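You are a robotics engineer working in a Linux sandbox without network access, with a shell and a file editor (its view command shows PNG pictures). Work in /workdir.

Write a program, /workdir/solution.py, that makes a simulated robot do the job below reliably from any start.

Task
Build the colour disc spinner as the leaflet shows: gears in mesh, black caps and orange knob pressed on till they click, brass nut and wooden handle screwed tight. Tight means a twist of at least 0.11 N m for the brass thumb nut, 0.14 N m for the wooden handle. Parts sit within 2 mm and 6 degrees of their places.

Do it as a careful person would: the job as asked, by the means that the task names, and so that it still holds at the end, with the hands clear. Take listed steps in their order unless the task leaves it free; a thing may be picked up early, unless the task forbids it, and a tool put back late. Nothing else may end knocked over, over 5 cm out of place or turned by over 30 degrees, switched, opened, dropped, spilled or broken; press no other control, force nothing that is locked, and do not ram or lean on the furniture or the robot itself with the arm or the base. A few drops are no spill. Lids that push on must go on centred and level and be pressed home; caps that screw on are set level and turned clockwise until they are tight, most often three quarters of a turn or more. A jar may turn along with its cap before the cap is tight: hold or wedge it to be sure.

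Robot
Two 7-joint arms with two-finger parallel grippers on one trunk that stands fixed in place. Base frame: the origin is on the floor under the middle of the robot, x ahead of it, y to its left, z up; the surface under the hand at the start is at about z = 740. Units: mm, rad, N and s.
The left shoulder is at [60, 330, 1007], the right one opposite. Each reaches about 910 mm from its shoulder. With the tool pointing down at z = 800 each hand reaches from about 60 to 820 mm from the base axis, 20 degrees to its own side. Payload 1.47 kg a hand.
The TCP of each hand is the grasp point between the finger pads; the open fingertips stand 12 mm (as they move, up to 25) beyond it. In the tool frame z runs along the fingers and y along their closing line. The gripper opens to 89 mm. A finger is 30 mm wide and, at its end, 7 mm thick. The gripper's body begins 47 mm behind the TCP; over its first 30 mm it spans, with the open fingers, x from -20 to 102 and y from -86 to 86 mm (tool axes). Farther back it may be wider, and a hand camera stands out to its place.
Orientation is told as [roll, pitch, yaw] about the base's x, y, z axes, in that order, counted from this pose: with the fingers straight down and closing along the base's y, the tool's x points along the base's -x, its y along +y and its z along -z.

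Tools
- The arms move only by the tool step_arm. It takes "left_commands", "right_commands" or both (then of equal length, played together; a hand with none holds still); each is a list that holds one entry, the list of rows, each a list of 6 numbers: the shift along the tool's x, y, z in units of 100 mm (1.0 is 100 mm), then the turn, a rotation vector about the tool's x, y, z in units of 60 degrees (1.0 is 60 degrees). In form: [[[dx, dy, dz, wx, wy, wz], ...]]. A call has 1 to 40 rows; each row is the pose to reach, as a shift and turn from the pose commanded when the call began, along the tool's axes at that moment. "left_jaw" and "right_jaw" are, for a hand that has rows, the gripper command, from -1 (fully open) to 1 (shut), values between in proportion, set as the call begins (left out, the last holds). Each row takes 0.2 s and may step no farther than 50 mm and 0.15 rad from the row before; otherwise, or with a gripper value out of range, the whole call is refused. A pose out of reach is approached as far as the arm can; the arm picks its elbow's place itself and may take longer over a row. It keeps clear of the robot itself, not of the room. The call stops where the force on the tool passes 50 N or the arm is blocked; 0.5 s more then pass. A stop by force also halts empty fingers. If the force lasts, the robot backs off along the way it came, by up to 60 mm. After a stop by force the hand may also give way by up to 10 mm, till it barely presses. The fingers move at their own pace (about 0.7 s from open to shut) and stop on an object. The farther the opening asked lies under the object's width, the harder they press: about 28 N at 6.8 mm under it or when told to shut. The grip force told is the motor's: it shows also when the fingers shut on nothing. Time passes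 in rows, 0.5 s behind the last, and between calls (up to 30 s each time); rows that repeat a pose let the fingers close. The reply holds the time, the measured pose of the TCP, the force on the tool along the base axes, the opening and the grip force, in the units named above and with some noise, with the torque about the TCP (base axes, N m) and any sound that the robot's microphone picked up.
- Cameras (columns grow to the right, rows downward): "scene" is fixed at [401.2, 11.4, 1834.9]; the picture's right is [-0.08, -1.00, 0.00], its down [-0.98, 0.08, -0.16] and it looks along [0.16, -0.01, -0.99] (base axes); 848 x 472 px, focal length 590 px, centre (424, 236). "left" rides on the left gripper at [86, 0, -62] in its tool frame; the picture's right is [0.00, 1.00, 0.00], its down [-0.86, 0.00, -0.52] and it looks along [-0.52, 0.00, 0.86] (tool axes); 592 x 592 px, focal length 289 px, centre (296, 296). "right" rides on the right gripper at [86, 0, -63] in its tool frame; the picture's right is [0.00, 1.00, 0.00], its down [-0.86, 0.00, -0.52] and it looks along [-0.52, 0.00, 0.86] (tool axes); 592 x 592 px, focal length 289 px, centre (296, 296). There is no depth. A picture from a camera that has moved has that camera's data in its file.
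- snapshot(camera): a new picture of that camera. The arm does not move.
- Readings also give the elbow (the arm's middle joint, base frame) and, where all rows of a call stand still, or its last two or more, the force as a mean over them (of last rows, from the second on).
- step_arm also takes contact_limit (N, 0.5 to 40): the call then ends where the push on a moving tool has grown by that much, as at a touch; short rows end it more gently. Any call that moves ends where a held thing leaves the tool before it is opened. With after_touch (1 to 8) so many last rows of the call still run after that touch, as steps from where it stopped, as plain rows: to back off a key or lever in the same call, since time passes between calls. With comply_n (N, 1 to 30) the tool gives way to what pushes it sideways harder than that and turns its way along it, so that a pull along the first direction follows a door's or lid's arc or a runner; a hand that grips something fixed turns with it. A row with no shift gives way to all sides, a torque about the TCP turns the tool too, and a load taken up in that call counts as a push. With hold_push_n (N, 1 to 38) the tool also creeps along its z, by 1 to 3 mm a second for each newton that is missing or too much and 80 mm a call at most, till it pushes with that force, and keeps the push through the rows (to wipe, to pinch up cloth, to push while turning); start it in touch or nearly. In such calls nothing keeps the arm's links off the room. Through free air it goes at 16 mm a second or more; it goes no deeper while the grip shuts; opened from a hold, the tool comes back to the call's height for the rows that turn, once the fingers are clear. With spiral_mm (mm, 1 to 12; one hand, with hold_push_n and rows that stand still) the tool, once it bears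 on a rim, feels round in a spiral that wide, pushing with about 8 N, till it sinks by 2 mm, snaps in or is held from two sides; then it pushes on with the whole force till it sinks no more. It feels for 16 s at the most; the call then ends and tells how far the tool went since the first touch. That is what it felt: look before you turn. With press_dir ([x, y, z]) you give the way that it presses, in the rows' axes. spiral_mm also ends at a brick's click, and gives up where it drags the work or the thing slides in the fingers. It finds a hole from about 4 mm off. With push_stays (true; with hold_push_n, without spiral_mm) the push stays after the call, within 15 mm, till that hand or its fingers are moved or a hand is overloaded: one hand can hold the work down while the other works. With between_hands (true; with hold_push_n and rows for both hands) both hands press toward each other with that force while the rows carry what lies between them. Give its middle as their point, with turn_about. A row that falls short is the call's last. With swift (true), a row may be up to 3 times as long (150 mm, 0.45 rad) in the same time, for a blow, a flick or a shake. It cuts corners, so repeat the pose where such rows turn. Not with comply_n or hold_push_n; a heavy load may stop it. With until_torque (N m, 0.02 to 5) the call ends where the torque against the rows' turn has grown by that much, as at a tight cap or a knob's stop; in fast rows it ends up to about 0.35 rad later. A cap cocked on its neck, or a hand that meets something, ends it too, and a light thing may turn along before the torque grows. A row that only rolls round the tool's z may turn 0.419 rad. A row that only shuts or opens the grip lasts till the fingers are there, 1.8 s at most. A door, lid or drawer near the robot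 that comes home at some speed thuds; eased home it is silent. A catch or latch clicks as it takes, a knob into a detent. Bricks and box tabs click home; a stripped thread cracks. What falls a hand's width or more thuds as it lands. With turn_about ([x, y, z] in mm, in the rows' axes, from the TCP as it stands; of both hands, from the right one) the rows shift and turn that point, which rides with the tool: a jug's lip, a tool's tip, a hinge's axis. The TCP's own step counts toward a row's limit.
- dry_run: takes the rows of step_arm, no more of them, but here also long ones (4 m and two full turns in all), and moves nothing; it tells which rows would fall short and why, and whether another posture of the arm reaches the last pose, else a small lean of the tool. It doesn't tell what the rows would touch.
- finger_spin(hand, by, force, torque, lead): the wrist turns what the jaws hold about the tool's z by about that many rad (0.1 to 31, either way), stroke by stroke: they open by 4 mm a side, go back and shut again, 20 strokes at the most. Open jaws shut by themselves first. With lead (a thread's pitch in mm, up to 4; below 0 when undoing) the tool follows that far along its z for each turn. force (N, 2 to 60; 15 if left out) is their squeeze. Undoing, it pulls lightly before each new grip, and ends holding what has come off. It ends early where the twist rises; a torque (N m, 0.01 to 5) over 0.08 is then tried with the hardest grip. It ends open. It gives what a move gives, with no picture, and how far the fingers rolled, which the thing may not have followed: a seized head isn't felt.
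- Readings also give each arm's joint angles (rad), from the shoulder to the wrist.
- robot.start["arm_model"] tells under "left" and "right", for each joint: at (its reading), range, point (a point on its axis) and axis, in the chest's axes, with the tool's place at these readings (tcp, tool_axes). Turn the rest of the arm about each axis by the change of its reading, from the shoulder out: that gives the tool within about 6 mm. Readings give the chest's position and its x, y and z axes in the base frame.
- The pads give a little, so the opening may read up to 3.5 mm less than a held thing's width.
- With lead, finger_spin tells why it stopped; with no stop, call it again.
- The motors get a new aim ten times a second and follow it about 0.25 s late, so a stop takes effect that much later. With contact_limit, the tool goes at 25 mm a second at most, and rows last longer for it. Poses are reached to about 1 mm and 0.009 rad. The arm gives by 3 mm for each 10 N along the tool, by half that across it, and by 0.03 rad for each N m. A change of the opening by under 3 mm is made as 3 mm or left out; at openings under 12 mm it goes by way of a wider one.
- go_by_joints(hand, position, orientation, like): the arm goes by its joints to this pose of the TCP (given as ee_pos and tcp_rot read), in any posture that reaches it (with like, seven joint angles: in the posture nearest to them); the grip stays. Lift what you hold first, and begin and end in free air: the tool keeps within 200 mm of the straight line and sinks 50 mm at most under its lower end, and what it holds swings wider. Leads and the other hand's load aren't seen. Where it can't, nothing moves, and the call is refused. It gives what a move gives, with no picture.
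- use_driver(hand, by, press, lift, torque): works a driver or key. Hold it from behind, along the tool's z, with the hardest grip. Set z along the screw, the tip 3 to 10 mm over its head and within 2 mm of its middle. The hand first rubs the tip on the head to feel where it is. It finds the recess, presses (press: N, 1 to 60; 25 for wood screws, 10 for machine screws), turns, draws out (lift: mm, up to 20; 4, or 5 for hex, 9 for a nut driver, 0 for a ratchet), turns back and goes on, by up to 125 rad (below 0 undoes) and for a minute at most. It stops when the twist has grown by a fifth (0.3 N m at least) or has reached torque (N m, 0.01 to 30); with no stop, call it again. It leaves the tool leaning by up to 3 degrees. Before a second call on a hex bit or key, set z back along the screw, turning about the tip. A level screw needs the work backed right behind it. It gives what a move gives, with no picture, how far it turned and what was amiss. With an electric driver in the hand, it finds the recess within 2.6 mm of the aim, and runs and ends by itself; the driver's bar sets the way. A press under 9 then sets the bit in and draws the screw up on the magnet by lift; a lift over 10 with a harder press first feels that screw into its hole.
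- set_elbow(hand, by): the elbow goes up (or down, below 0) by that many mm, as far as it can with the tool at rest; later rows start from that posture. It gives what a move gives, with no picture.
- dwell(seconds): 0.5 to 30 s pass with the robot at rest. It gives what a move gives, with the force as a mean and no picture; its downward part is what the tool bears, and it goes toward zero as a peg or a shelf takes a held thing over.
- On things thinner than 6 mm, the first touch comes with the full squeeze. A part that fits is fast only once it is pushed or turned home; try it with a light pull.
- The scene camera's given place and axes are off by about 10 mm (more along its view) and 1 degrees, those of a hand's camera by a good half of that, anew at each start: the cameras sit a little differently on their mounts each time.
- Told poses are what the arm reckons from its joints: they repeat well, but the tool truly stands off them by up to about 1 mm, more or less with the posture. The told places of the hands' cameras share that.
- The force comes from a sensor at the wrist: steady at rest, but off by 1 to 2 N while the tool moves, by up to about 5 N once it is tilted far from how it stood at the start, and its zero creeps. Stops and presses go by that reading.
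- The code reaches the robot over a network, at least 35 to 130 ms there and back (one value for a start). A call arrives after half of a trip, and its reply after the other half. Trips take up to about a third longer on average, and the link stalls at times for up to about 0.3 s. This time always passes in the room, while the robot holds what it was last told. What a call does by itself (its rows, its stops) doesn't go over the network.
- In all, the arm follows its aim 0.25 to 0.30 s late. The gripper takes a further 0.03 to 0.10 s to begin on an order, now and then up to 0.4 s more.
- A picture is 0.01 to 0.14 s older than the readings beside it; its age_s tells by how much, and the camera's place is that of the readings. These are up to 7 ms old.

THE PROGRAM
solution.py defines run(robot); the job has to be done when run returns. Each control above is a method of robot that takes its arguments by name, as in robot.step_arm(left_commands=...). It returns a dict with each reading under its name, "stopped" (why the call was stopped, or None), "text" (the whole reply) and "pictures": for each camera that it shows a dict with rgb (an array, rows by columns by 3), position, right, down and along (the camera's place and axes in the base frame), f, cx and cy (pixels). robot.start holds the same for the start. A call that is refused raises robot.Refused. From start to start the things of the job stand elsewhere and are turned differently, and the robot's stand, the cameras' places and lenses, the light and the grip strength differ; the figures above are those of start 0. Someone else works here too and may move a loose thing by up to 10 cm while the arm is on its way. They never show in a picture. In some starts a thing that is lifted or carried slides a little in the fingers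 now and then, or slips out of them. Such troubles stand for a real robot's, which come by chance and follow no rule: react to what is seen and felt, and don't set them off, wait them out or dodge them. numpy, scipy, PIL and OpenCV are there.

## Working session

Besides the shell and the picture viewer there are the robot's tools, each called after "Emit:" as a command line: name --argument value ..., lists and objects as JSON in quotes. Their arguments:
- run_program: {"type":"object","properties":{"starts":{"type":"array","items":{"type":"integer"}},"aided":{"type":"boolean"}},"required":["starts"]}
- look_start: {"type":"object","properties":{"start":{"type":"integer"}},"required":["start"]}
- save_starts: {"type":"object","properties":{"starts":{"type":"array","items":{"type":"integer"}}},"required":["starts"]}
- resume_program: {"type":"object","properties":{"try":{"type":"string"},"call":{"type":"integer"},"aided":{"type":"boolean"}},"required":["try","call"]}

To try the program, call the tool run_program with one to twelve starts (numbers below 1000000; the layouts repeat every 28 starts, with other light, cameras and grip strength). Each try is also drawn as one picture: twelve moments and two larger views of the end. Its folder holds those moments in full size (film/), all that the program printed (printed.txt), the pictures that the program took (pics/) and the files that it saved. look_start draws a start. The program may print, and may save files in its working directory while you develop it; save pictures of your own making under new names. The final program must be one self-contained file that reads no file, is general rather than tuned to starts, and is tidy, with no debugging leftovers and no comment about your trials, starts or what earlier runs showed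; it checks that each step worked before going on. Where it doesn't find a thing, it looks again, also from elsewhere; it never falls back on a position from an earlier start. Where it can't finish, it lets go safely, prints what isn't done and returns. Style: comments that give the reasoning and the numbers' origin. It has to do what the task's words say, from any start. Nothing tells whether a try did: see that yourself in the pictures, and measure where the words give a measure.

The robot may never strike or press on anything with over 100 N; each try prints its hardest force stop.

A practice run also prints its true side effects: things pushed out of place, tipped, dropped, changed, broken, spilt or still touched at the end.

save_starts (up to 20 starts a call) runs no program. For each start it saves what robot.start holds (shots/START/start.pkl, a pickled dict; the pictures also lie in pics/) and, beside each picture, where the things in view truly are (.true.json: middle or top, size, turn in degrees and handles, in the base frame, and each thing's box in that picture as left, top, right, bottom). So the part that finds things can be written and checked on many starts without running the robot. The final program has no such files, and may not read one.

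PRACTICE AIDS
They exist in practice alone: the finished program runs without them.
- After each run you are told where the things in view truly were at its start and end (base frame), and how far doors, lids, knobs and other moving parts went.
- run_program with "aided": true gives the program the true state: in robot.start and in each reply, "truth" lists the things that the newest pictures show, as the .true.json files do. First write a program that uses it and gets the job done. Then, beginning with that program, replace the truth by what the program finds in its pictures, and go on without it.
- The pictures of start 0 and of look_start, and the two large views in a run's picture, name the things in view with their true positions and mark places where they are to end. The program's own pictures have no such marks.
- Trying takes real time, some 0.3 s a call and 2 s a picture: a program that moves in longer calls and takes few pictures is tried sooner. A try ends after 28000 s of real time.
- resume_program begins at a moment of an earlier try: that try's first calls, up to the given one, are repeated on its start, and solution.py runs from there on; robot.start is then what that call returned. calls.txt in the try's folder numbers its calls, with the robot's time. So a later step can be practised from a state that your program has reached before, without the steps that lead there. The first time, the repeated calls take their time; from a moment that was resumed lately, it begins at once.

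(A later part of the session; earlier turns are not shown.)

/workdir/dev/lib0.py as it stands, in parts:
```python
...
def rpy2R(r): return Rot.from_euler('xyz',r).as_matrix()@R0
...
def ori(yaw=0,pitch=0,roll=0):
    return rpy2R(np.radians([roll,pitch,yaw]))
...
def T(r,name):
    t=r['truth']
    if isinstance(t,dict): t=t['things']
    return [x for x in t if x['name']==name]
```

View /workdir/tmp/s.png

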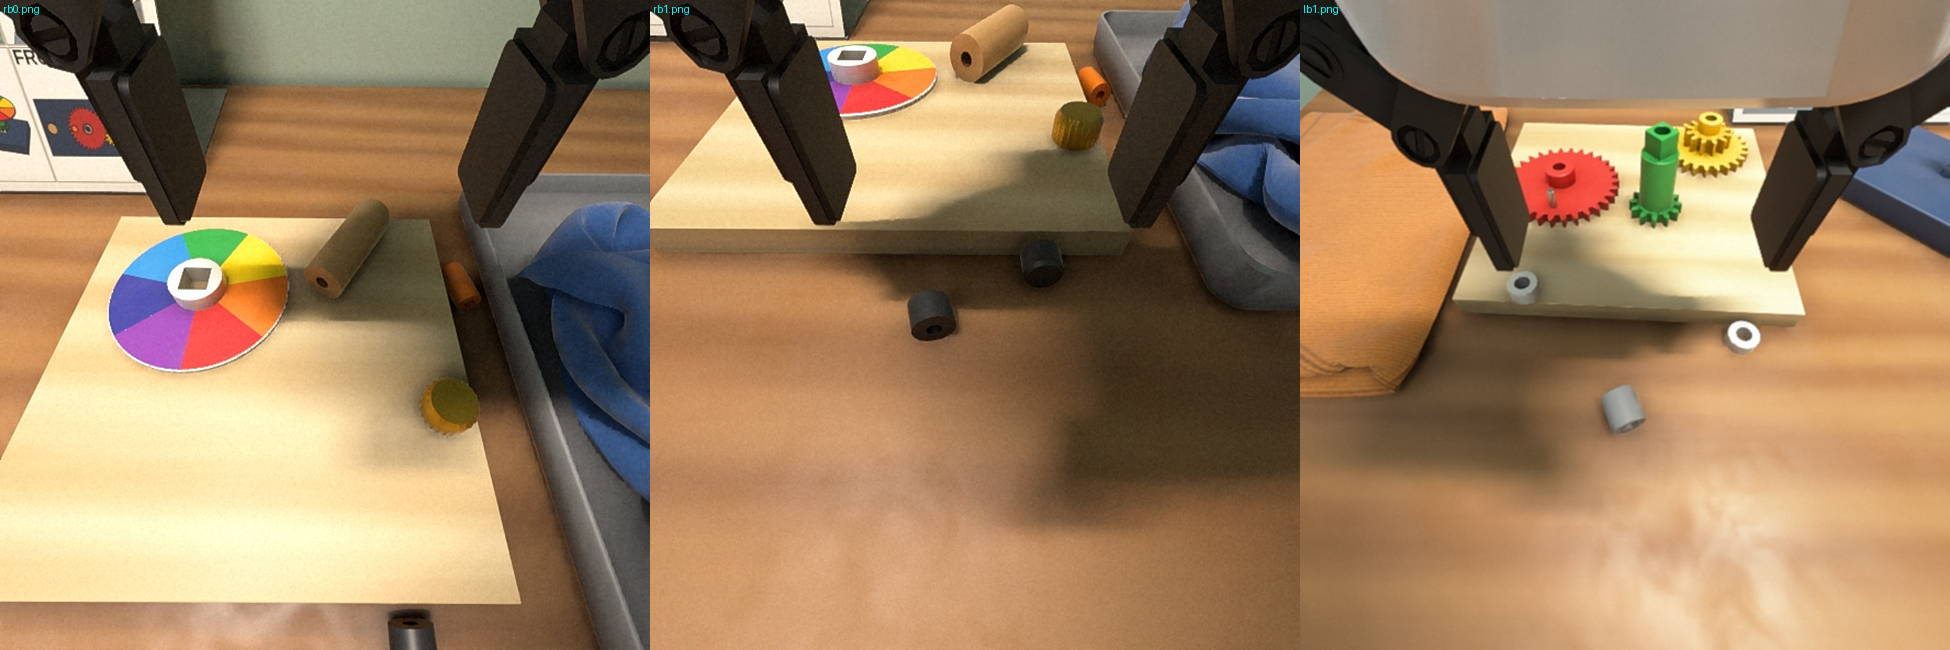

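View /workdir/tmp/s2.png

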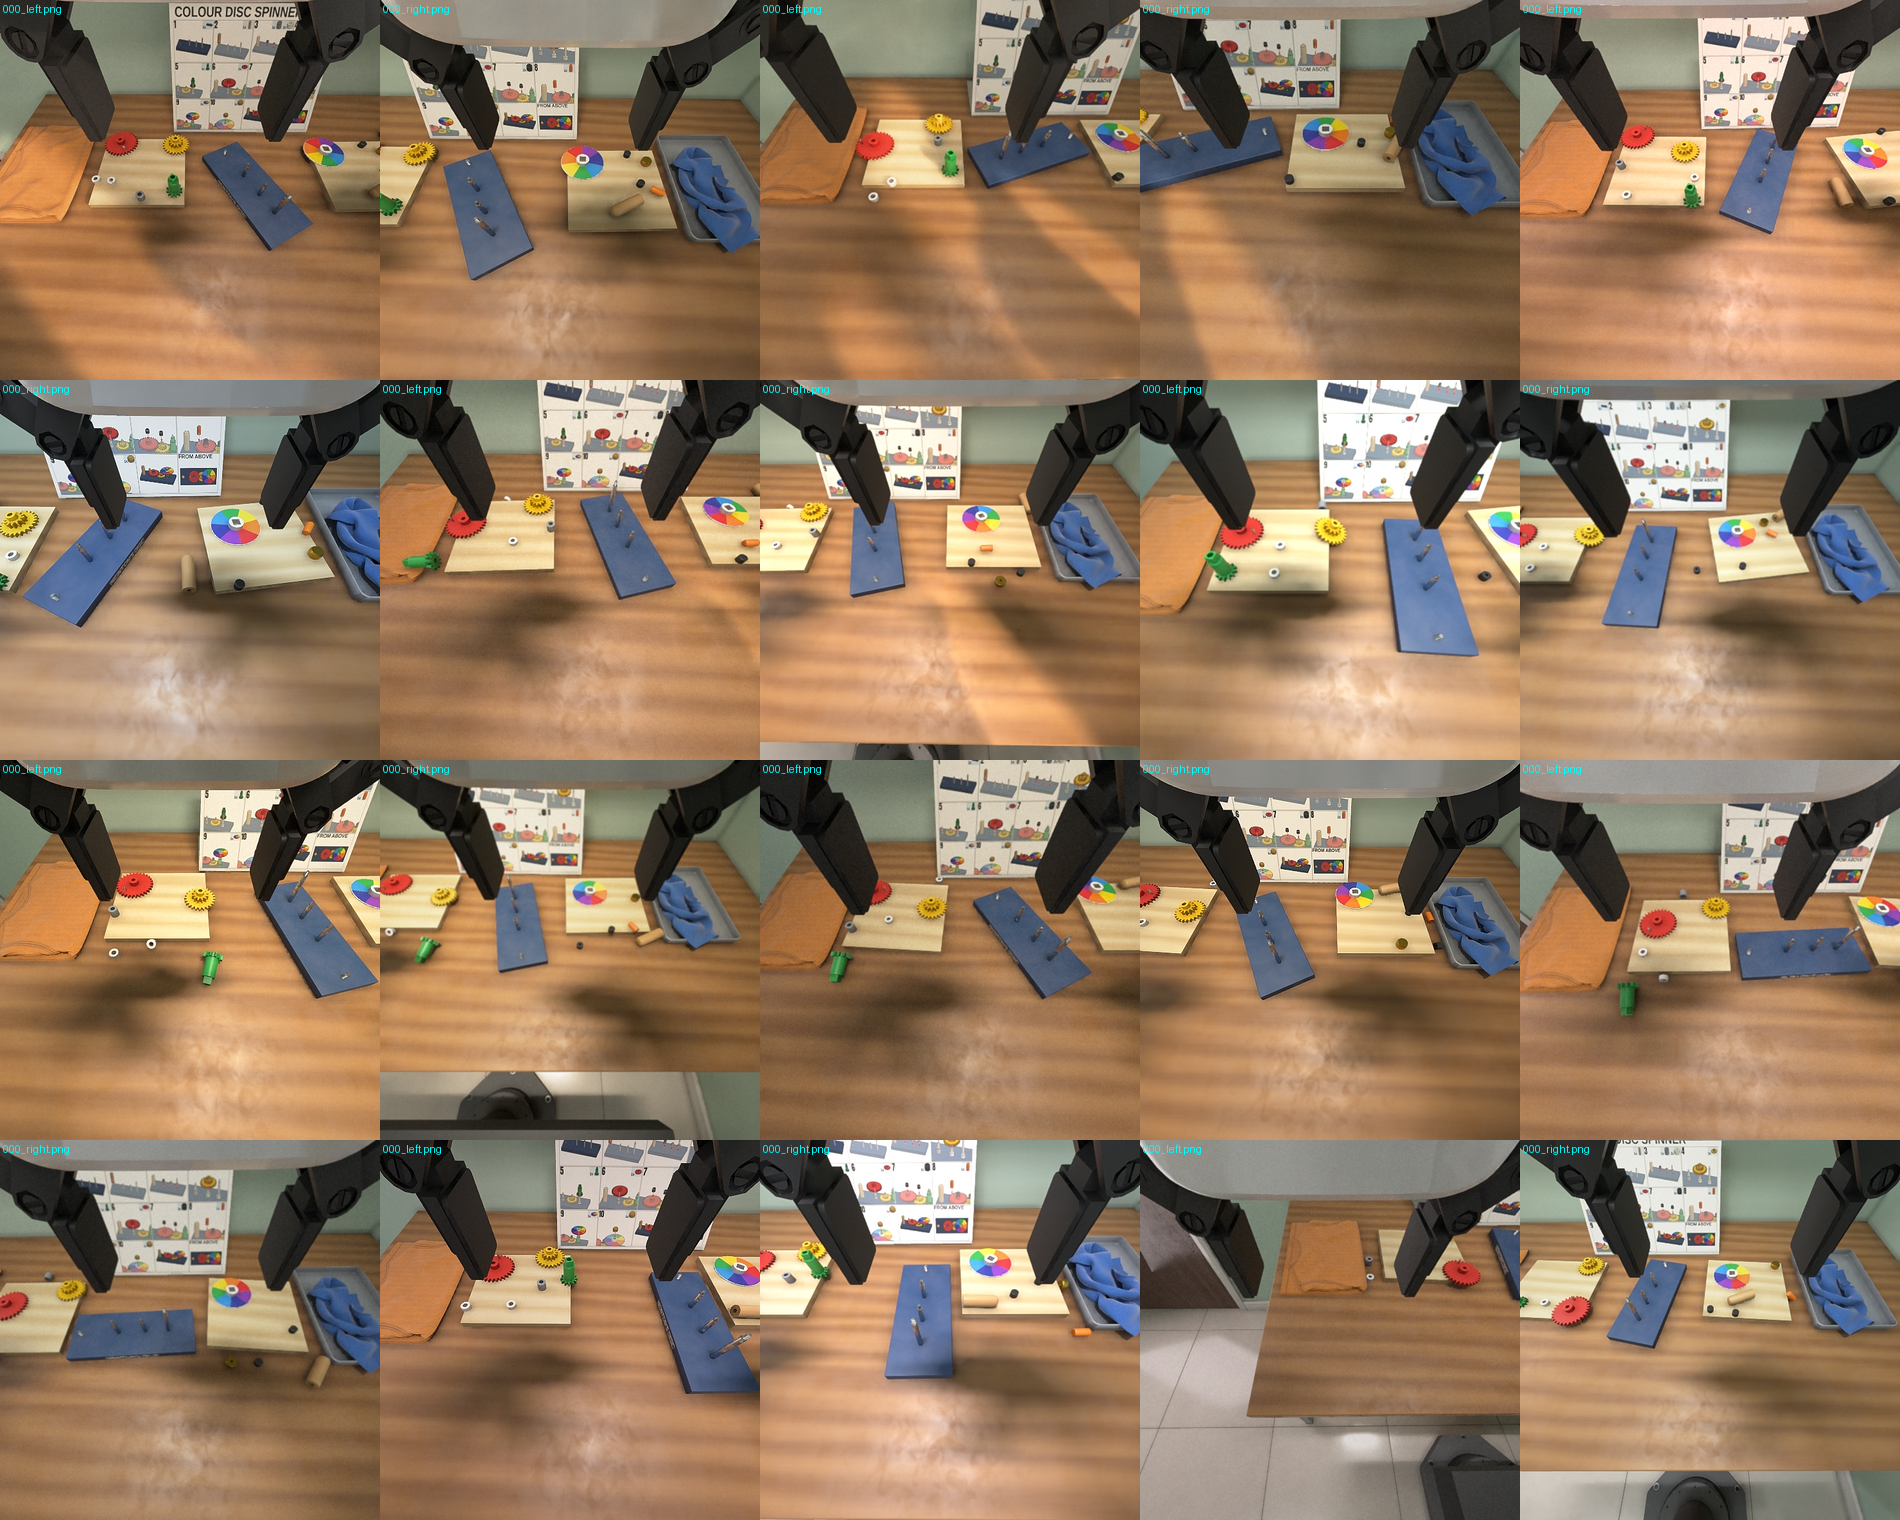

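```bash
cd /workdir; cat > tmp/cams.py <<'E'
import pickle,sys,json
sys.path.insert(0,'dev')
from lib0 import *
np.set_printoptions(precision=2,suppress=True,linewidth=200)
for i in range(28):
    s=pickle.load(open(f'shots/{i}/start.pkl','rb'))
    o=f'{i:2d} '
    for h in('left','right'):
        p=s['pictures'][h]; R=rpy2R(s[h+'_tcp_rot']); t=np.array(s[h+'_ee_pos'])
        o+=f"| {np.round(t)} {np.round(s[h+'_tcp_rot'],1)} j7 {s[h+'_joint angles'][6]:.1f} c{np.round(R.T@(p['position']-t))} {R.T@p['along']} f{p['f']:.0f} "
    p=s['pictures']['scene']
    L=[t for t in json.load(open(f'shots/{i}/pics/000_scene.true.json'))['things'] if 'leaflet' in t['name']]
    print(o, s['chest position'], [(l['centre'],l['yaw']) for l in L])
E
python3 tmp/cams.py
```

```text
 0 | [ 448.  115. 1033.] [0. 0. 0.] j7 -2.6 c[ 85.   0. -62.] [-0.52 -0.    0.85] f289 | [ 416. -204. 1086.] [0. 0. 0.] j7 -2.4 c[ 86.  -0. -63.] [-0.52 -0.    0.85] f289  [0.0, -0.0, 1006.9] []
 1 | [ 411.  213. 1093.] [ 0. -0.  0.] j7 -2.4 c[ 87.   1. -62.] [-0.52  0.    0.86] f289 | [ 475. -132. 1056.] [0. 0. 0.] j7 -2.7 c[ 86.   0. -63.] [-0.52  0.    0.86] f289  [-0.0, 0.0, 1006.9] []
 2 | [ 430.  172. 1047.] [0. 0. 0.] j7 -2.7 c[ 87.   0. -62.] [-0.52  0.    0.85] f289 | [ 469. -303.  993.] [0. 0. 0.] j7 -2.7 c[ 86.  -0. -63.] [-0.52 -0.    0.86] f289  [-0.1, -0.0, 1006.9] []
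 3 | [ 400.  232. 1067.] [0. 0. 0.] j7 -2.4 c[ 87.  -0. -63.] [-0.52 -0.    0.86] f289 | [454. -88. 992.] [0. 0. 0.] j7 -2.6 c[ 86.  -0. -63.] [-0.52 -0.    0.86] f289  [-0.0, 0.0, 1007.1] []
 4 | [ 442.  137. 1032.] [0. 0. 0.] j7 -2.6 c[ 86.  -0. -63.] [-0.52 -0.    0.86] f289 | [ 422. -191. 1068.] [-0.  0. -0.] j7 -2.4 c[ 86.  -0. -63.] [-0.52 -0.    0.86] f289  [-0.1, -0.0, 1007.0] []
 5 | [ 455.   82. 1016.] [0. 0. 0.] j7 -2.6 c[ 86.  -1. -63.] [-0.52 -0.    0.86] f289 | [ 386. -255. 1095.] [ 0. -0.  0.] j7 -2.4 c[ 86.  -0. -63.] [-0.52 -0.    0.86] f289  [0.2, 0.0, 1007.0] []
 6 | [ 446.  124. 1017.] [0. 0. 0.] j7 -2.6 c[ 84.   0. -61.] [-0.52  0.    0.86] f289 | [ 365. -285. 1095.] [ 0. -0.  0.] j7 -2.6 c[ 86.   0. -63.] [-0.52  0.    0.86] f289  [-0.1, 0.1, 1006.9] []
 7 | [ 432.  165. 1058.] [0. 0. 0.] j7 -2.6 c[ 87.   1. -62.] [-0.52 -0.    0.86] f289 | [ 437. -154. 1063.] [ 0. -0.  0.] j7 -2.4 c[ 87.   0. -63.] [-0.52 -0.    0.86] f289  [0.2, 0.1, 1006.9] []
 8 | [ 428.  176. 1065.] [0. 0. 0.] j7 -2.7 c[ 87.   0. -62.] [-0.52 -0.    0.86] f289 | [ 427. -176. 1076.] [0. 0. 0.] j7 -2.4 c[ 86.  -0. -64.] [-0.52 -0.    0.86] f289  [-0.2, -0.0, 1006.8] []
 9 | [ 446.  125. 1023.] [0. 0. 0.] j7 -2.6 c[ 87.  -1. -63.] [-0.52  0.    0.86] f289 | [ 418. -200. 1020.] [-0.  0.  0.] j7 -2.4 c[ 86.   0. -64.] [-0.52 -0.    0.86] f289  [0.2, 0.1, 1007.1] []
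10 | [ 296.  654. 1030.] [ 0. -0.  0.] j7 2.3 c[ 85.   0. -63.] [-0.52  0.    0.86] f289 | [ 385.  -74. 1090.] [ 0.  0. -0.] j7 -2.5 c[ 86.  -0. -64.] [-0.52  0.    0.85] f289  [-0.3, 0.0, 1006.9] []
11 | [ 335.  621. 1036.] [-0.  0.  0.] j7 2.3 c[ 87.  -1. -62.] [-0.52  0.    0.86] f289 | [ 449. -114. 1056.] [0. 0. 0.] j7 -2.6 c[ 86.   0. -63.] [-0.52 -0.    0.86] f289  [0.0, -0.1, 1006.9] []
12 | [470. 254. 996.] [0. 0. 0.] j7 -2.5 c[ 86.  -0. -62.] [-0.52  0.    0.86] f289 | [ 435. -160. 1074.] [ 0. -0.  0.] j7 -2.4 c[ 86.   0. -63.] [-0.52  0.    0.86] f289  [0.0, 0.2, 1006.9] []
13 | [ 378.  267. 1067.] [ 0. -0.  0.] j7 -2.8 c[ 87.  -0. -62.] [-0.52  0.    0.86] f289 | [ 433. -163. 1059.] [0. 0. 0.] j7 -2.4 c[ 86.  -0. -63.] [-0.52  0.    0.86] f289  [-0.1, -0.1, 1007.0] []
14 | [ 301.  650. 1094.] [0. 0. 0.] j7 2.4 c[ 87.   0. -62.] [-0.52 -0.    0.86] f289 | [ 458.  -67. 1020.] [0. 0. 0.] j7 -2.6 c[ 86.   0. -64.] [-0.52 -0.    0.86] f289  [-0.0, 0.0, 1007.0] []
15 | [ 423.  190. 1084.] [0. 0. 0.] j7 -2.7 c[ 86.   1. -63.] [-0.52 -0.    0.86] f289 | [ 439. -148. 1055.] [ 0. -0.  0.] j7 -2.4 c[ 87.   0. -63.] [-0.52  0.    0.86] f289  [0.1, 0.0, 1006.9] []
16 | [ 438.  149. 1045.] [0. 0. 0.] j7 -2.7 c[ 86.   1. -62.] [-0.52  0.    0.86] f289 | [ 317. -638. 1045.] [0. 0. 0.] j7 2.4 c[ 86.   0. -64.] [-0.52  0.    0.86] f289  [0.1, -0.0, 1007.1] []
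17 | [ 411.  212. 1043.] [0. 0. 0.] j7 -2.4 c[ 86.   1. -63.] [-0.52  0.    0.86] f289 | [ 452. -104. 1035.] [ 0. -0. -0.] j7 -2.6 c[ 86.   0. -63.] [-0.52  0.    0.86] f289  [0.0, 0.0, 1007.0] []
18 | [ 332.  624. 1038.] [0. 0. 0.] j7 2.3 c[ 87.   1. -63.] [-0.52  0.    0.86] f289 | [ 446. -124. 1032.] [0. 0. 0.] j7 -2.6 c[ 86.   0. -63.] [-0.52  0.    0.86] f289  [0.2, -0.0, 1007.1] []
19 | [ 442.  139. 1036.] [0. 0. 0.] j7 -2.6 c[ 86.  -1. -63.] [-0.52 -0.    0.86] f289 | [ 556. -233.  987.] [0. 0. 0.] j7 -2.5 c[ 86.  -0. -63.] [-0.52  0.    0.86] f289  [-0.0, 0.1, 1006.9] []
20 | [ 369.  129. 1078.] [0. 0. 0.] j7 -2.4 c[ 85.   1. -62.] [-0.52  0.    0.86] f289 | [ 455. -251. 1020.] [0. 0. 0.] j7 -2.4 c[ 86.   0. -63.] [-0.52 -0.    0.86] f289  [-0.0, 0.0, 1007.1] []
21 | [ 359.  157. 1094.] [0. 0. 0.] j7 -2.4 c[ 86.  -1. -62.] [-0.52  0.    0.86] f289 | [ 396. -240. 1095.] [ 0. -0.  0.] j7 -2.4 c[ 86.  -0. -63.] [-0.52  0.    0.86] f289  [-0.0, -0.1, 1006.9] []
22 | [ 505.   99. 1046.] [0. 0. 0.] j7 -2.6 c[ 87.   1. -63.] [-0.52  0.    0.86] f289 | [ 429. -282. 1022.] [0. 0. 0.] j7 -2.4 c[ 86.  -0. -63.] [-0.52  0.    0.86] f289  [0.2, 0.1, 1007.0] []
23 | [ 376.  575. 1093.] [0. 0. 0.] j7 2.4 c[ 87.   0. -63.] [-0.52  0.    0.85] f289 | [ 422. -189. 1007.] [0. 0. 0.] j7 -2.4 c[ 86.   0. -64.] [-0.52  0.    0.85] f289  [0.1, -0.0, 1007.1] []
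24 | [ 435.  254. 1020.] [0. 0. 0.] j7 -2.5 c[ 85.  -0. -62.] [-0.52 -0.    0.86] f289 | [ 486. -128. 1014.] [ 0. -0.  0.] j7 -2.7 c[ 86.  -0. -63.] [-0.52  0.    0.86] f289  [-0.1, 0.0, 1006.8] []
25 | [ 427.  179. 1069.] [0. 0. 0.] j7 -2.7 c[ 87.   0. -63.] [-0.52  0.    0.86] f289 | [ 414. -206. 1072.] [ 0. -0.  0.] j7 -2.4 c[ 84.  -0. -60.] [-0.52 -0.    0.86] f289  [0.1, 0.0, 1007.0] []
26 | [ 387.  561. 1073.] [-0.  0. -0.] j7 2.5 c[ 85.   0. -63.] [-0.52  0.    0.86] f289 | [ 556. -316. 1004.] [ 0. -0.  0.] j7 -2.6 c[ 86.   0. -64.] [-0.52  0.    0.86] f289  [0.0, -0.0, 1006.9] [([910.0, -138.0, 873.0], -90.0)]
27 | [ 436.  155. 1072.] [0. 0. 0.] j7 -2.7 c[ 86.   1. -62.] [-0.52 -0.    0.86] f289 | [ 447. -121. 1054.] [ 0.  0. -0.] j7 -2.6 c[ 86.   0. -63.] [-0.52 -0.    0.86] f289  [0.0, -0.0, 1007.0] []
```

```bash
cd /workdir; cat > tmp/kin.py <<'E'
import pickle,sys
sys.path.insert(0,'dev')
from lib0 import *
np.set_printoptions(precision=2,suppress=True,linewidth=200)
s=pickle.load(open('shots/0/start.pkl','rb'))
class K:
    def __init__(k,m,chest):
        k.at=np.array(m['at']);k.rng=np.array(m['range']);k.pt=np.array(m['point'])+chest;k.ax=np.array(m['axis']);k.ax/=np.linalg.norm(k.ax,axis=1)[:,None]
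        k.tcp=np.array(m['tcp'])+chest;k.R=np.array(m['tool_axes']).T
    def fk(k,q):
        R=np.eye(3);t=np.zeros(3);P=[];A=[]
        for i in range(7):
            P.append(R@k.pt[i]+t);A.append(R@k.ax[i])
            Q=Rot.from_rotvec(k.ax[i]*(q[i]-k.at[i])).as_matrix()
            t=t+R@(k.pt[i]-Q@k.pt[i]);R=R@Q
        return R@k.tcp+t,R@k.R,np.array(P),np.array(A)
    def ik(k,p,R,q,n=200):
        q=np.array(q,float)
        for it in range(n):
            a,Q,P,A=k.fk(q)
            e=np.r_[(p-a)/300,Rot.from_matrix(R@Q.T).as_rotvec()]
            J=np.vstack([np.cross(A,a-P).T/300,A.T])
            Ji=J.T@np.linalg.inv(J@J.T+1e-3*np.eye(6))
            z=np.zeros(7);z[2]=-0.1*q[2]
            dq=Ji@e+(np.eye(7)-Ji@J)@z
            q=np.clip(q+dq*min(1,0.3/np.abs(dq).max()),k.rng[:,0],k.rng[:,1])
        return q,np.linalg.norm(e[:3])*300,np.linalg.norm(e[3:])
if __name__=='__main__':
  for h,sg in(('left',1),('right',-1)):
    k=K(s['arm_model'][h],np.array(s['chest position']))
    p,R,P,A=k.fk(np.zeros(7));print(h,p,R,P,A,sep='\n')
    for yaw in (30,90,180,270,330):
        q,e1,e2=k.ik(np.array([500,330*sg,800]),ori(yaw),[0,0,0,2,0,1,0]);print(yaw,q,e1,e2)
    for z in (760,800,850,900,1000):
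      o=[]
      for tilt in (0,10,20,30,45):
        best=0
        for x in range(650,1000,10):
            q,e1,e2=k.ik(np.array([x,330*sg,z]),ori(180,tilt),[0,0.5,0,1,0,0.5,0],60)
            if e1<1 and e2<.01: best=x
            else: break
        o.append(best-60)
      print(z,o)
    for tilt in (0,30,60,75,90):
        R=ori(90*sg+180,0)
        R=ori(-90*sg+180,tilt) if 0 else ori(-90*sg+180,tilt)
        q,e1,e2=k.ik(np.array([330,230*sg,765]),R,[0,0,0,2,0,1,0] if tilt==0 else q)
        print('tip',tilt,R[:,2],R[:,0],q,round(e1,1),k.fk(q)[2][[3,5,6]].ravel())
E
python3 tmp/kin.py
```

```text
left
[ -40.94  329.88 1889.3 ]
[[-1.  0. -0.]
 [-0. -1. -0.]
 [-0. -0.  1.]]
[[  60.    330.   1006.9 ]
 [  60.    330.   1006.9 ]
 [  60.    330.06 1299.94]
 [ 112.49  330.01 1299.93]
 [  34.99  329.95 1642.45]
 [  34.99  329.95 1642.45]
 [ -40.94  329.95 1739.5 ]]
[[ 0.  0. -1.]
 [ 0.  1.  0.]
 [ 0. -0. -1.]
 [-0.  1.  0.]
 [ 0.  0. -1.]
 [ 0.  1.  0.]
 [ 0.  0. -1.]]
30 [ 0.    0.19  0.    2.35 -0.    0.6  -2.62] 5.1684490960597565e-08 2.3853890613198816e-10
90 [-0.    0.19  0.    2.35 -0.    0.6  -1.57] 2.1185488446873772e-08 9.78463307835402e-11
180 [-0.    0.19 -0.    2.35 -0.    0.6   0.  ] 4.951339139565823e-11 2.2896802222718053e-13
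270 [-0.    0.19 -0.    2.35 -0.    0.6   1.57] 2.11235286300724e-08 9.736321292031105e-11
330 [ 0.    0.19 -0.    2.35 -0.    0.6   2.62] 5.13787857451889e-08 2.368888236972044e-10
760 [720, 760, 800, 830, 860]
800 [720, 760, 800, 830, 870]
850 [720, 760, 800, 830, 870]
900 [710, 750, 790, 830, 870]
1000 [680, 720, 770, 810, 860]
tip 0 [ 0.  0. -1.] [-0. -1.  0.] [ 0.35 -0.12  0.    2.9  -0.    0.37 -1.22] 0.0 [  76.23  324.   1304.09  258.84  256.36 1011.85  330.04  229.99  914.8 ]
tip 30 [-0.   -0.5  -0.87] [-0.   -0.87  0.5 ] [ 0.12 -0.07 -0.    2.85  1.12  0.58 -2.47] 0.0 [  92.6   325.92 1302.78  282.67  302.03 1008.46  330.04  304.89  894.74]
tip 60 [-0.   -0.87 -0.5 ] [-0.   -0.5   0.87] [-0.29  0.27 -0.    2.69  1.19  1.11 -2.95] 0.0 [ 182.63  366.78 1275.66  315.27  406.53  952.94  330.04  359.73  839.91]
tip 75 [-0.   -0.97 -0.26] [-0.   -0.26  0.97] [-0.45  0.5   0.02  2.56  1.13  1.33 -3.05] 0.0 [ 229.71  410.16 1237.98  324.48  448.84  902.05  330.05  374.69  803.78]
tip 90 [-0. -1. -0.] [ 0. -0.  1.] [-0.7   0.76  0.18  2.42  1.    1.45 -3.05] 0.0 [ 249.74  476.53 1183.4   327.35  476.86  840.9   330.06  379.81  765.02]
right
[ -41.12 -330.09 1889.23]
[[-1.  0. -0.]
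 [-0. -1. -0.]
 [-0. -0.  1.]]
[[  60.   -330.   1006.9 ]
 [  60.   -330.   1006.9 ]
 [  59.98 -330.02 1299.87]
 [ 112.48 -329.95 1299.9 ]
 [  34.95 -329.96 1642.4 ]
 [  34.95 -329.96 1642.4 ]
 [ -41.04 -330.06 1739.43]]
[[ 0.  0.  1.]
 [-0.  1.  0.]
 [-0.  0.  1.]
 [-0.  1.  0.]
 [-0. -0.  1.]
 [-0.  1.  0.]
 [-0. -0.  1.]]
30 [-0.    0.19 -0.    2.35  0.    0.6   2.62] 5.15483987221632e-08 2.3800277942468056e-10
90 [ 0.    0.19 -0.    2.35  0.    0.6   1.57] 2.1062704591989474e-08 9.713979351966441e-11
180 [-0.    0.19 -0.    2.35  0.    0.6   0.  ] 8.190385154160325e-12 3.88883542956608e-14
270 [-0.    0.19  0.    2.35  0.    0.6  -1.57] 2.0975562632782986e-08 9.66719335745897e-11
330 [-0.    0.19  0.    2.35  0.    0.6  -2.62] 5.137059179119602e-08 2.3710105803168615e-10
760 [720, 760, 800, 830, 860]
800 [720, 760, 800, 830, 870]
850 [720, 760, 800, 830, 870]
900 [710, 750, 790, 830, 870]
1000 [680, 720, 770, 810, 860]
tip 0 [ 0.  0. -1.] [0. 1. 0.] [ 0.35 -0.12  0.    2.9   0.    0.37 -1.22] 0.0 [  76.08 -323.99 1304.06  258.7  -256.36 1011.84  329.99 -230.07  914.8 ]
tip 30 [ 0.    0.5  -0.87] [0.   0.87 0.5 ] [ 0.12 -0.07 -0.    2.85  1.12  0.58 -2.47] 0.0 [  92.54 -325.87 1302.75  282.65 -302.01 1008.45  329.99 -304.96  894.7 ]
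tip 60 [ 0.    0.87 -0.5 ] [0.   0.5  0.87] [-0.29  0.27 -0.    2.69  1.19  1.11 -2.95] 0.0 [ 182.62 -366.75 1275.63  315.28 -406.53  952.92  329.99 -359.76  839.84]
tip 75 [ 0.    0.97 -0.26] [0.   0.26 0.97] [-0.45  0.51  0.02  2.56  1.13  1.33 -3.05] 0.0 [ 229.69 -410.16 1237.94  324.48 -448.84  902.02  329.99 -374.71  803.71]
tip 90 [ 0.  1. -0.] [0. 0. 1.] [-0.7   0.76  0.18  2.42  1.    1.45 -3.05] 0.0 [ 249.71 -476.54 1183.35  327.35 -476.85  840.87  330.   -379.81  764.94]
```

```bash
cd /workdir; cat > tmp/kin2.py <<'E'
import sys; sys.path.insert(0,'tmp')
from kin import *
k=K(s['arm_model']['left'],np.array(s['chest position']))
for P0 in ([330,230,765],[380,250,765],[420,300,765],[300,100,765],[400,100,765]):
  for psi in (-30,-45,-60,-75,-90,-120,60):
    q=[0,0,0,2,0,1,0]
    o=''
    for tilt in (-15,0,15,30,45,60,75,85):
        R=ori(psi+180,tilt)
        q,e1,e2=k.ik(np.array(P0),R,q,80)
        if tilt in(0,75,85): o+=f' | {tilt} {q} {e1:.0f} w{np.round(k.fk(q)[2][5]).astype(int)}'
    print(P0[:2],psi,o)
E
python3 tmp/kin2.py
```

```text
[330, 230] -30  | 0 [ 0.35 -0.12 -0.    2.9  -0.    0.37 -0.17] 0 w[ 259  256 1012] | 75 [ 0.51 -1.7  -2.74  3.16  0.41 -0.41 -3.05] 3 w[141 341 901] | 85 [ 0.55 -1.57 -2.79  3.07  0.39 -0.02 -3.05] 0 w[125 353 862]
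[330, 230] -45  | 0 [ 0.36 -0.12 -0.    2.9  -0.    0.37 -0.43] 0 w[ 259  256 1012] | 75 [ 0.66  0.71 -0.8   3.05  2.24  1.96 -3.05] 0 w[176 385 902] | 85 [ 0.92  1.26 -0.57  3.01  2.96  2.6  -2.76] 0 w[140 379 857]
[330, 230] -60  | 0 [ 0.36 -0.12 -0.    2.9  -0.    0.37 -0.69] 0 w[ 259  256 1012] | 75 [-0.44  0.43 -0.06  2.86  1.63  1.34 -3.05] 0 w[231 425 902] | 85 [-0.81  0.65  0.16  2.76  1.46  1.36 -3.05] 0 w[227 447 860]
[330, 230] -75  | 0 [ 0.36 -0.12 -0.    2.9  -0.    0.37 -0.95] 0 w[ 259  256 1012] | 75 [-0.58  0.46  0.09  2.72  1.34  1.26 -3.05] 0 w[275 442 902] | 85 [-0.92  0.67  0.32  2.63  1.18  1.25 -3.05] 0 w[272 462 862]
[330, 230] -90  | 0 [ 0.36 -0.12 -0.    2.9  -0.    0.37 -1.22] 0 w[ 259  256 1012] | 75 [-0.45  0.5   0.02  2.56  1.13  1.33 -3.05] 0 w[324 449 902] | 85 [-0.62  0.67  0.13  2.47  1.05  1.42 -3.05] 0 w[327 469 862]
[330, 230] -120  | 0 [ 0.36 -0.12 -0.    2.9  -0.    0.37 -1.74] 0 w[ 259  256 1012] | 75 [-0.26  0.64  0.    2.24  0.76  1.5  -2.96] 0 w[427 427 901] | 85 [-0.29  0.78  0.    2.13  0.76  1.65 -2.99] 0 w[440 443 861]
[330, 230] 60  | 0 [ 0.35 -0.12  0.    2.9   0.    0.37  1.4 ] 0 w[ 259  256 1012] | 75 [ 1.08  0.55  0.    2.45 -0.99  1.39  3.02] 0 w[212  45 902] | 85 [ 1.15  0.7  -0.02  2.35 -0.96  1.52  3.05] 0 w[205  26 862]
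[380, 250] -30  | 0 [ 0.24  0.   -0.    2.75 -0.    0.39 -0.28] 0 w[ 306  268 1012] | 75 [ 0.44  0.51 -0.51  3.04  2.55  1.73 -3.05] 0 w[190 358 902] | 85 [ 0.51  0.87 -0.48  2.99  2.7   2.21 -3.05] 0 w[170 365 862]
[380, 250] -45  | 0 [ 0.24  0.   -0.    2.75 -0.    0.39 -0.54] 0 w[ 306  268 1012] | 75 [-0.06  0.45 -0.33  2.88  2.    1.51 -3.05] 0 w[231 410 902] | 85 [ 0.57  1.   -0.75  2.85  2.3   2.29 -3.05] 0 w[208 416 862]
[380, 250] -60  | 0 [ 0.25  0.   -0.    2.75 -0.    0.39 -0.8 ] 0 w[ 306  268 1012] | 75 [-0.45  0.45 -0.03  2.73  1.63  1.32 -3.05] 0 w[273 441 902] | 85 [-0.61  0.64  0.04  2.64  1.53  1.45 -3.05] 0 w[269 462 862]
[380, 250] -75  | 0 [ 0.25  0.   -0.    2.75 -0.    0.39 -1.06] 0 w[ 306  268 1012] | 75 [-0.48  0.5   0.01  2.57  1.35  1.32 -3.05] 0 w[318 460 902] | 85 [-0.65  0.67  0.11  2.48  1.27  1.42 -3.05] 0 w[317 481 862]
[380, 250] -90  | 0 [ 0.25  0.   -0.    2.75 -0.    0.39 -1.33] 0 w[ 306  268 1012] | 75 [-0.42  0.57 -0.    2.4   1.11  1.38 -2.98] 0 w[368 469 901] | 85 [-0.47  0.72  0.    2.3   1.09  1.54 -3.04] 0 w[372 489 862]
[380, 250] -120  | 0 [ 0.25  0.   -0.    2.75 -0.    0.39 -1.85] 0 w[ 306  268 1012] | 75 [-0.28  0.73  0.    2.04  0.73  1.58 -2.89] 0 w[473 450 900] | 85 [-0.31  0.87  0.    1.93  0.75  1.74 -2.91] 0 w[485 466 860]
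[380, 250] 60  | 0 [ 0.24  0.    0.    2.75 -0.    0.39  1.29] 0 w[ 306  268 1012] | 75 [ 0.92  0.56  0.    2.42 -1.14  1.37  2.99] 0 w[261  66 901] | 85 [ 0.97  0.71 -0.    2.33 -1.12  1.53  3.05] 0 w[254  46 862]
[420, 300] -30  | 0 [ 0.08  0.08  0.    2.64 -0.    0.41 -0.44] 0 w[ 344  306 1012] | 75 [-0.04  0.45 -0.35  2.88  2.25  1.53 -3.05] 0 w[232 412 902] | 85 [ 0.28  0.81 -0.59  2.85  2.38  2.06 -3.05] 0 w[211 417 862]
[420, 300] -45  | 0 [ 0.08  0.08  0.    2.64 -0.    0.41 -0.7 ] 0 w[ 344  306 1012] | 75 [-0.43  0.46 -0.11  2.72  1.83  1.36 -3.05] 0 w[266 456 902] | 85 [-0.35  0.66 -0.24  2.65  1.8   1.66 -3.05] 0 w[257 475 862]
[420, 300] -60  | 0 [ 0.08  0.08  0.    2.64 -0.    0.41 -0.96] 0 w[ 344  306 1012] | 75 [-0.57  0.51  0.    2.56  1.51  1.31 -3.05] 0 w[305 487 902] | 85 [-0.69  0.67  0.05  2.48  1.44  1.45 -3.05] 0 w[300 507 862]
[420, 300] -75  | 0 [ 0.08  0.08  0.    2.64 -0.    0.41 -1.23] 0 w[ 344  306 1012] | 75 [-0.55  0.57 -0.    2.39  1.24  1.36 -2.97] 0 w[351 508 901] | 85 [-0.6   0.72  0.    2.3   1.22  1.52 -3.03] 0 w[350 529 862]
[420, 300] -90  | 0 [ 0.08  0.08  0.    2.64 -0.    0.41 -1.49] 0 w[ 344  306 1012] | 75 [-0.51  0.66  0.    2.2   1.02  1.45 -2.89] 0 w[401 519 900] | 85 [-0.55  0.8   0.    2.1   1.02  1.61 -2.94] 0 w[404 539 861]
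[420, 300] -120  | 0 [ 0.08  0.08  0.    2.64 -0.    0.41 -2.01] 0 w[ 344  306 1012] | 75 [-0.36  0.83  0.    1.82  0.66  1.69 -2.84] 0 w[510 502 899] | 85 [-0.39  0.97  0.    1.69  0.69  1.86 -2.84] 0 w[521 519 859]
[420, 300] 60  | 0 [ 0.08  0.08 -0.    2.64 -0.    0.41  1.13] 0 w[ 344  306 1012] | 75 [ 0.73  0.55  0.    2.45 -1.33  1.34  3.  ] 0 w[301 116 902] | 85 [ 0.8   0.7  -0.02  2.37 -1.3   1.49  3.05] 0 w[295  96 862]
[300, 100] -30  | 0 [ 0.76  0.01  0.    2.74 -0.    0.39  0.24] 0 w[ 245  153 1012] | 75 [ 0.57  0.5   0.47  3.05 -2.64  1.72  3.05] 0 w[111 211 902] | 85 [ 0.52  0.84  0.42  2.99 -2.77  2.19  3.05] 0 w[ 96 225 862]
[300, 100] -45  | 0 [ 0.76  0.01  0.    2.74 -0.    0.39 -0.02] 0 w[ 245  153 1012] | 75 [-0.57  1.73  0.5   2.88 -0.8  -1.64 -1.48] 0 w[ 77 217 822] | 85 [-0.77  1.87  0.36  2.77 -1.15 -1.45 -1.53] 0 w[ 72 220 784]
[300, 100] -60  | 0 [ 0.76  0.01  0.    2.74 -0.    0.39 -0.28] 0 w[ 245  153 1012] | 75 [ 0.94  0.5  -0.5   3.03  2.54  1.72 -3.05] 0 w[190 289 902] | 85 [ 1.03  0.86 -0.48  2.98  2.69  2.2  -3.05] 0 w[175 304 862]
[300, 100] -75  | 0 [ 0.76  0.01 -0.    2.74 -0.    0.39 -0.54] 0 w[ 245  153 1012] | 75 [ 0.46  0.45 -0.32  2.88  2.    1.5  -3.05] 0 w[250 313 902] | 85 [ 1.08  0.98 -0.75  2.85  2.29  2.27 -3.05] 0 w[234 330 862]
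[300, 100] -90  | 0 [ 0.76  0.01 -0.    2.74 -0.    0.39 -0.81] 0 w[ 245  153 1012] | 75 [ 0.08  0.46 -0.03  2.72  1.63  1.32 -3.05] 0 w[302 319 902] | 85 [-0.07  0.64  0.03  2.63  1.54  1.46 -3.05] 0 w[310 339 862]
[300, 100] -120  | 0 [ 0.76  0.01 -0.    2.74 -0.    0.39 -1.33] 0 w[ 245  153 1012] | 75 [ 0.1   0.57 -0.    2.39  1.11  1.39 -2.98] 0 w[399 296 901] | 85 [ 0.05  0.72  0.    2.29  1.09  1.54 -3.03] 0 w[412 311 862]
[300, 100] 60  | 0 [ 0.76  0.01  0.    2.74 -0.    0.39  1.81] 0 w[ 245  153 1012] | 75 [ 1.3   0.72 -0.    2.06 -0.76  1.57  2.89] 0 w[174 -80 900] | 85 [ 1.33  0.86 -0.    1.95 -0.77  1.72  2.91] 0 w[165 -99 860]
[400, 100] -30  | 0 [ 0.59  0.21  0.    2.47 -0.    0.47  0.07] 0 w[ 337  143 1012] | 75 [ 1.37  1.31 -0.51  2.67  0.45 -1.66  0.81] 21 w[209 274 779] | 85 [ 1.61  1.58 -0.56  2.58  0.78 -1.66  1.1 ] 6 w[218 283 752]
[400, 100] -45  | 0 [ 0.59  0.21  0.    2.47 -0.    0.47 -0.19] 0 w[ 337  143 1012] | 75 [-0.04  1.18  0.31  2.66 -0.56 -1.66 -0.62] 12 w[189 249 769] | 85 [-0.28  1.42  0.42  2.56 -0.83 -1.66 -0.88] 7 w[182 236 738]
[400, 100] -60  | 0 [ 0.59  0.21  0.    2.47 -0.    0.47 -0.45] 0 w[ 337  143 1012] | 75 [ 0.39  0.46 -0.2   2.75  2.3   1.41 -3.05] 0 w[289 289 902] | 85 [ 0.58  0.69 -0.4   2.72  2.34  1.82 -3.05] 0 w[279 307 862]
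[400, 100] -75  | 0 [ 0.59  0.21  0.    2.47 -0.    0.47 -0.71] 0 w[ 337  143 1012] | 75 [ 0.11  0.49 -0.04  2.6   1.9   1.31 -3.05] 0 w[339 310 902] | 85 [ 0.18  0.66 -0.17  2.54  1.88  1.6  -3.05] 0 w[340 332 862]
[400, 100] -90  | 0 [ 0.59  0.21  0.    2.47 -0.    0.47 -0.97] 0 w[ 337  143 1012] | 75 [ 0.03  0.56 -0.    2.43  1.56  1.31 -2.98] 0 w[388 319 901] | 85 [-0.03  0.7   0.    2.36  1.54  1.49 -3.05] 0 w[394 339 862]
[400, 100] -120  | 0 [ 0.59  0.21  0.    2.47 -0.    0.47 -1.5 ] 0 w[ 337  143 1012] | 75 [ 0.06  0.73  0.    2.05  1.05  1.48 -2.81] 0 w[489 303 898] | 85 [ 0.03  0.86  0.    1.95  1.07  1.64 -2.85] 0 w[501 318 859]
[400, 100] 60  | 0 [ 0.6   0.21 -0.    2.47  0.    0.47  1.64] 0 w[ 337  142 1012] | 75 [ 1.1   0.78 -0.    1.93 -0.94  1.55  2.79] 0 w[267 -77 898] | 85 [ 1.13  0.92 -0.    1.82 -0.97  1.71  2.81] 0 w[259 -95 858]
```

```bash
cd /workdir; cat > dev/x_motion.py <<'E'
import numpy as np, time, os, pickle, cv2
from scipy.spatial.transform import Rotation as Rot
DOWN=np.diag([-1.,1.,-1.])
UP=np.array([0,0,1.])
def rotv(v): return cv2.Rodrigues(np.asarray(v,float))[0]
def rvec(R): return Rot.from_matrix(R).as_rotvec()
def unit(v): v=np.asarray(v,float); return v/np.linalg.norm(v)
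def wrap(a,p=2*np.pi): return (a+p/2)%p-p/2
def ori(yaw=0,pitch=0,roll=0):
    return Rot.from_euler('xyz',[roll,pitch,yaw],degrees=True).as_matrix()@DOWN
def swing_twist(R):
    ax=np.cross(-UP,R[:,2]); n=np.linalg.norm(ax)
    sw=ax/max(n,1e-12)*np.arctan2(n,-R[2,2])
    Q=rotv(-sw)@R@DOWN
    return sw,np.arctan2(Q[1,0],Q[0,0])
class Hand:
    def __init__(s,io,name):
        s.io=io;s.name=name;s.side=1 if name=='left' else -1
        s.shoulder=np.array([60,330*s.side,1007.])
    def get(s,k): return np.array(s.io.last[f'{s.name}_{k}'],float)
    @property
    def p(s): return s.get('ee_pos')
    @property
    def R(s): return Rot.from_euler('xyz',s.get('tcp_rot')).as_matrix()@DOWN
    @property
    def gap(s): return float(s.get('finger_gap'))
    @property
    def F(s): return s.get('contact_force')
    def az(s,p): return np.arctan2(p[1]-s.shoulder[1],p[0]-s.shoulder[0])
    def path(s,p,R,step=45,astep=.14,short=False):
        p0,Ra=s.p,s.R
        s0,y0=swing_twist(Ra);s1,y1=swing_twist(R)
        if short: y1=y0+wrap(y1-y0)
        else:
            g=s.az(p0)+np.pi+s.side*s.get('joint angles')[6]
            y0=g+wrap(y0-g); g=s.az(p)+np.pi; y1=g+wrap(y1-g)
        n=int(max(1,np.ceil(np.linalg.norm(p-p0)/step),np.ceil((abs(y1-y0)+np.linalg.norm(s1-s0))/astep)))
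        return [(p0+(p-p0)*t,rotv(s0+(s1-s0)*t)@rotv(UP*(y0+(y1-y0)*t))@DOWN) for t in np.arange(1,n+1)/n]
    def rows(s,poses):
        p0,Ra=s.p,s.R
        return [[float(v) for v in np.r_[Ra.T@(p-p0)/100,rvec(Ra.T@R)/(np.pi/3)]] for p,R in poses]
    def play(s,poses,jaw=None,**kw):
        a={s.name+'_commands':[s.rows(poses)]}
        if jaw is not None: a[s.name+'_jaw']=float(np.clip(1-2*jaw/88.8,-1,1))
        return s.io.call('step_arm',**a,**kw)
    def move(s,p=None,R=None,jaw=None,step=45,hold=0,short=False,**kw):
        p=s.p if p is None else np.array(p,float); R=s.R if R is None else R
        P=s.path(p,R,step,short=short or np.linalg.norm(rvec(s.R.T@R))<.05 and np.linalg.norm(p-s.p)<100); P+=[P[-1]]*hold
        n=20 if np.linalg.norm(rvec(s.R.T@R))>.3 or len(P)>40 else 40
        for i in range(0,len(P),n):
            r=s.play(P[i:i+n],jaw,**kw)
            if r['stopped']: break
        return r
    def shift(s,d,**kw): return s.move(s.p+np.array(d,float),short=True,**kw)
    def jaw(s,g): return s.play([(s.p,s.R)],g)
    def snap(s,name=None):
        r=s.io.call('snapshot',camera=s.name); pic=dict(r['pictures'][s.name])
        pic.update(p=s.p,R=s.R,gap=s.gap,hand=s.name,truth=r.get('truth'),q=s.get('joint angles'))
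        if name:
            pickle.dump(pic,open(name+'.pkl','wb')); cv2.imwrite(name+'.png',pic['rgb'][:,:,::-1])
        return pic
    def lookat(s,target,dist,yaw,pitch=0,roll=0,down=0,**kw):
        R=ori(yaw,pitch,roll); a=np.radians(31.3-down)
        c=np.array(target)-dist*(R@np.array([-np.sin(a),0,np.cos(a)]))
        return s.move(c-R@np.array([86,0,-62.]),R,**kw)
class IO:
    def __init__(s,robot): s.r=robot;s.last=robot.start;s.t0=time.time()
    def call(s,name,**k):
        r=getattr(s.r,name)(**k)
        if 'left_ee_pos' in r: s.last=r
        if r.get('stopped'): print('STOP',name,r['stopped'])
        return r
    def scene(s,name):
        r=s.call('snapshot',camera='scene'); cv2.imwrite(name+'.png',r['pictures']['scene']['rgb'][:,:,::-1]); return r
def T(r,name):
    return [x for x in r['truth'] if x['name']==name]
def extra(r):
    return [l for l in r['text'].split('\n') if not l.startswith(('left_','right_','chest','time')) and 'joints allow' not in l]
np.set_printoptions(precision=2,suppress=True,linewidth=200)
E
cat dev/x_motion.py > solution.py; cat >> solution.py <<'E'
def run(robot):
    io=IO(robot); L=Hand(io,'left'); Rr=Hand(io,'right')
    b=np.array(T(robot.start,'spinner base')[0]['centre']); b[2]=770
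    L.move([300,450,1000],ori(90))
    for H in (Rr,L):
        sg=H.side; i=0
        for (tg,d,yaw,pitch,roll) in [(b,300,0,0,0),(b,240,-20,10,0),(b,300,-35,-15,0),(b,250,20,-10,0),(b,260,60,0,0),(b,260,90,0,15),(b,250,120,10,0),(b,250,60,20,0),(b,330,10,-20,0),(b,230,30,0,-15),(b,230,30,0,15),(b,210,0,20,0),
              ([680,280*sg,750],280,30,0,0),([680,280*sg,750],230,70,0,0),([680,280*sg,750],230,-40,0,0),([700,280*sg,750],200,20,15,0)]:
            if tg is b and yaw<0: continue
            r=H.lookat(tg,d,yaw*sg,pitch,roll*sg,hold=1)
            H.snap(f'c_{H.name}_{i:02d}'); print(H.name,i,H.p,H.get('joint angles'),extra(r),io.last['time'],time.time()-io.t0); i+=1
        H.move([400,200*sg,900],ori(60*sg,25))
        for g in (88.8,60,40,25,10,0):
            H.jaw(g); H.snap(f'f_{H.name}_{int(g):02d}'); print(g,H.gap,H.p)
        H.jaw(88.8)
        tg=H.p+[3,3,3]; Rt=H.R
        for k in range(5):
            H.move(tg,Rt); print('conv',H.p-tg,rvec(Rt.T@H.R)*1000)
        for k in range(4):
            p=H.p; H.shift([0.3,0,0]); print('small',H.p-p)
        H.move([300,450*sg,1000],ori(90*sg))
E
```

```text
(no output)
```

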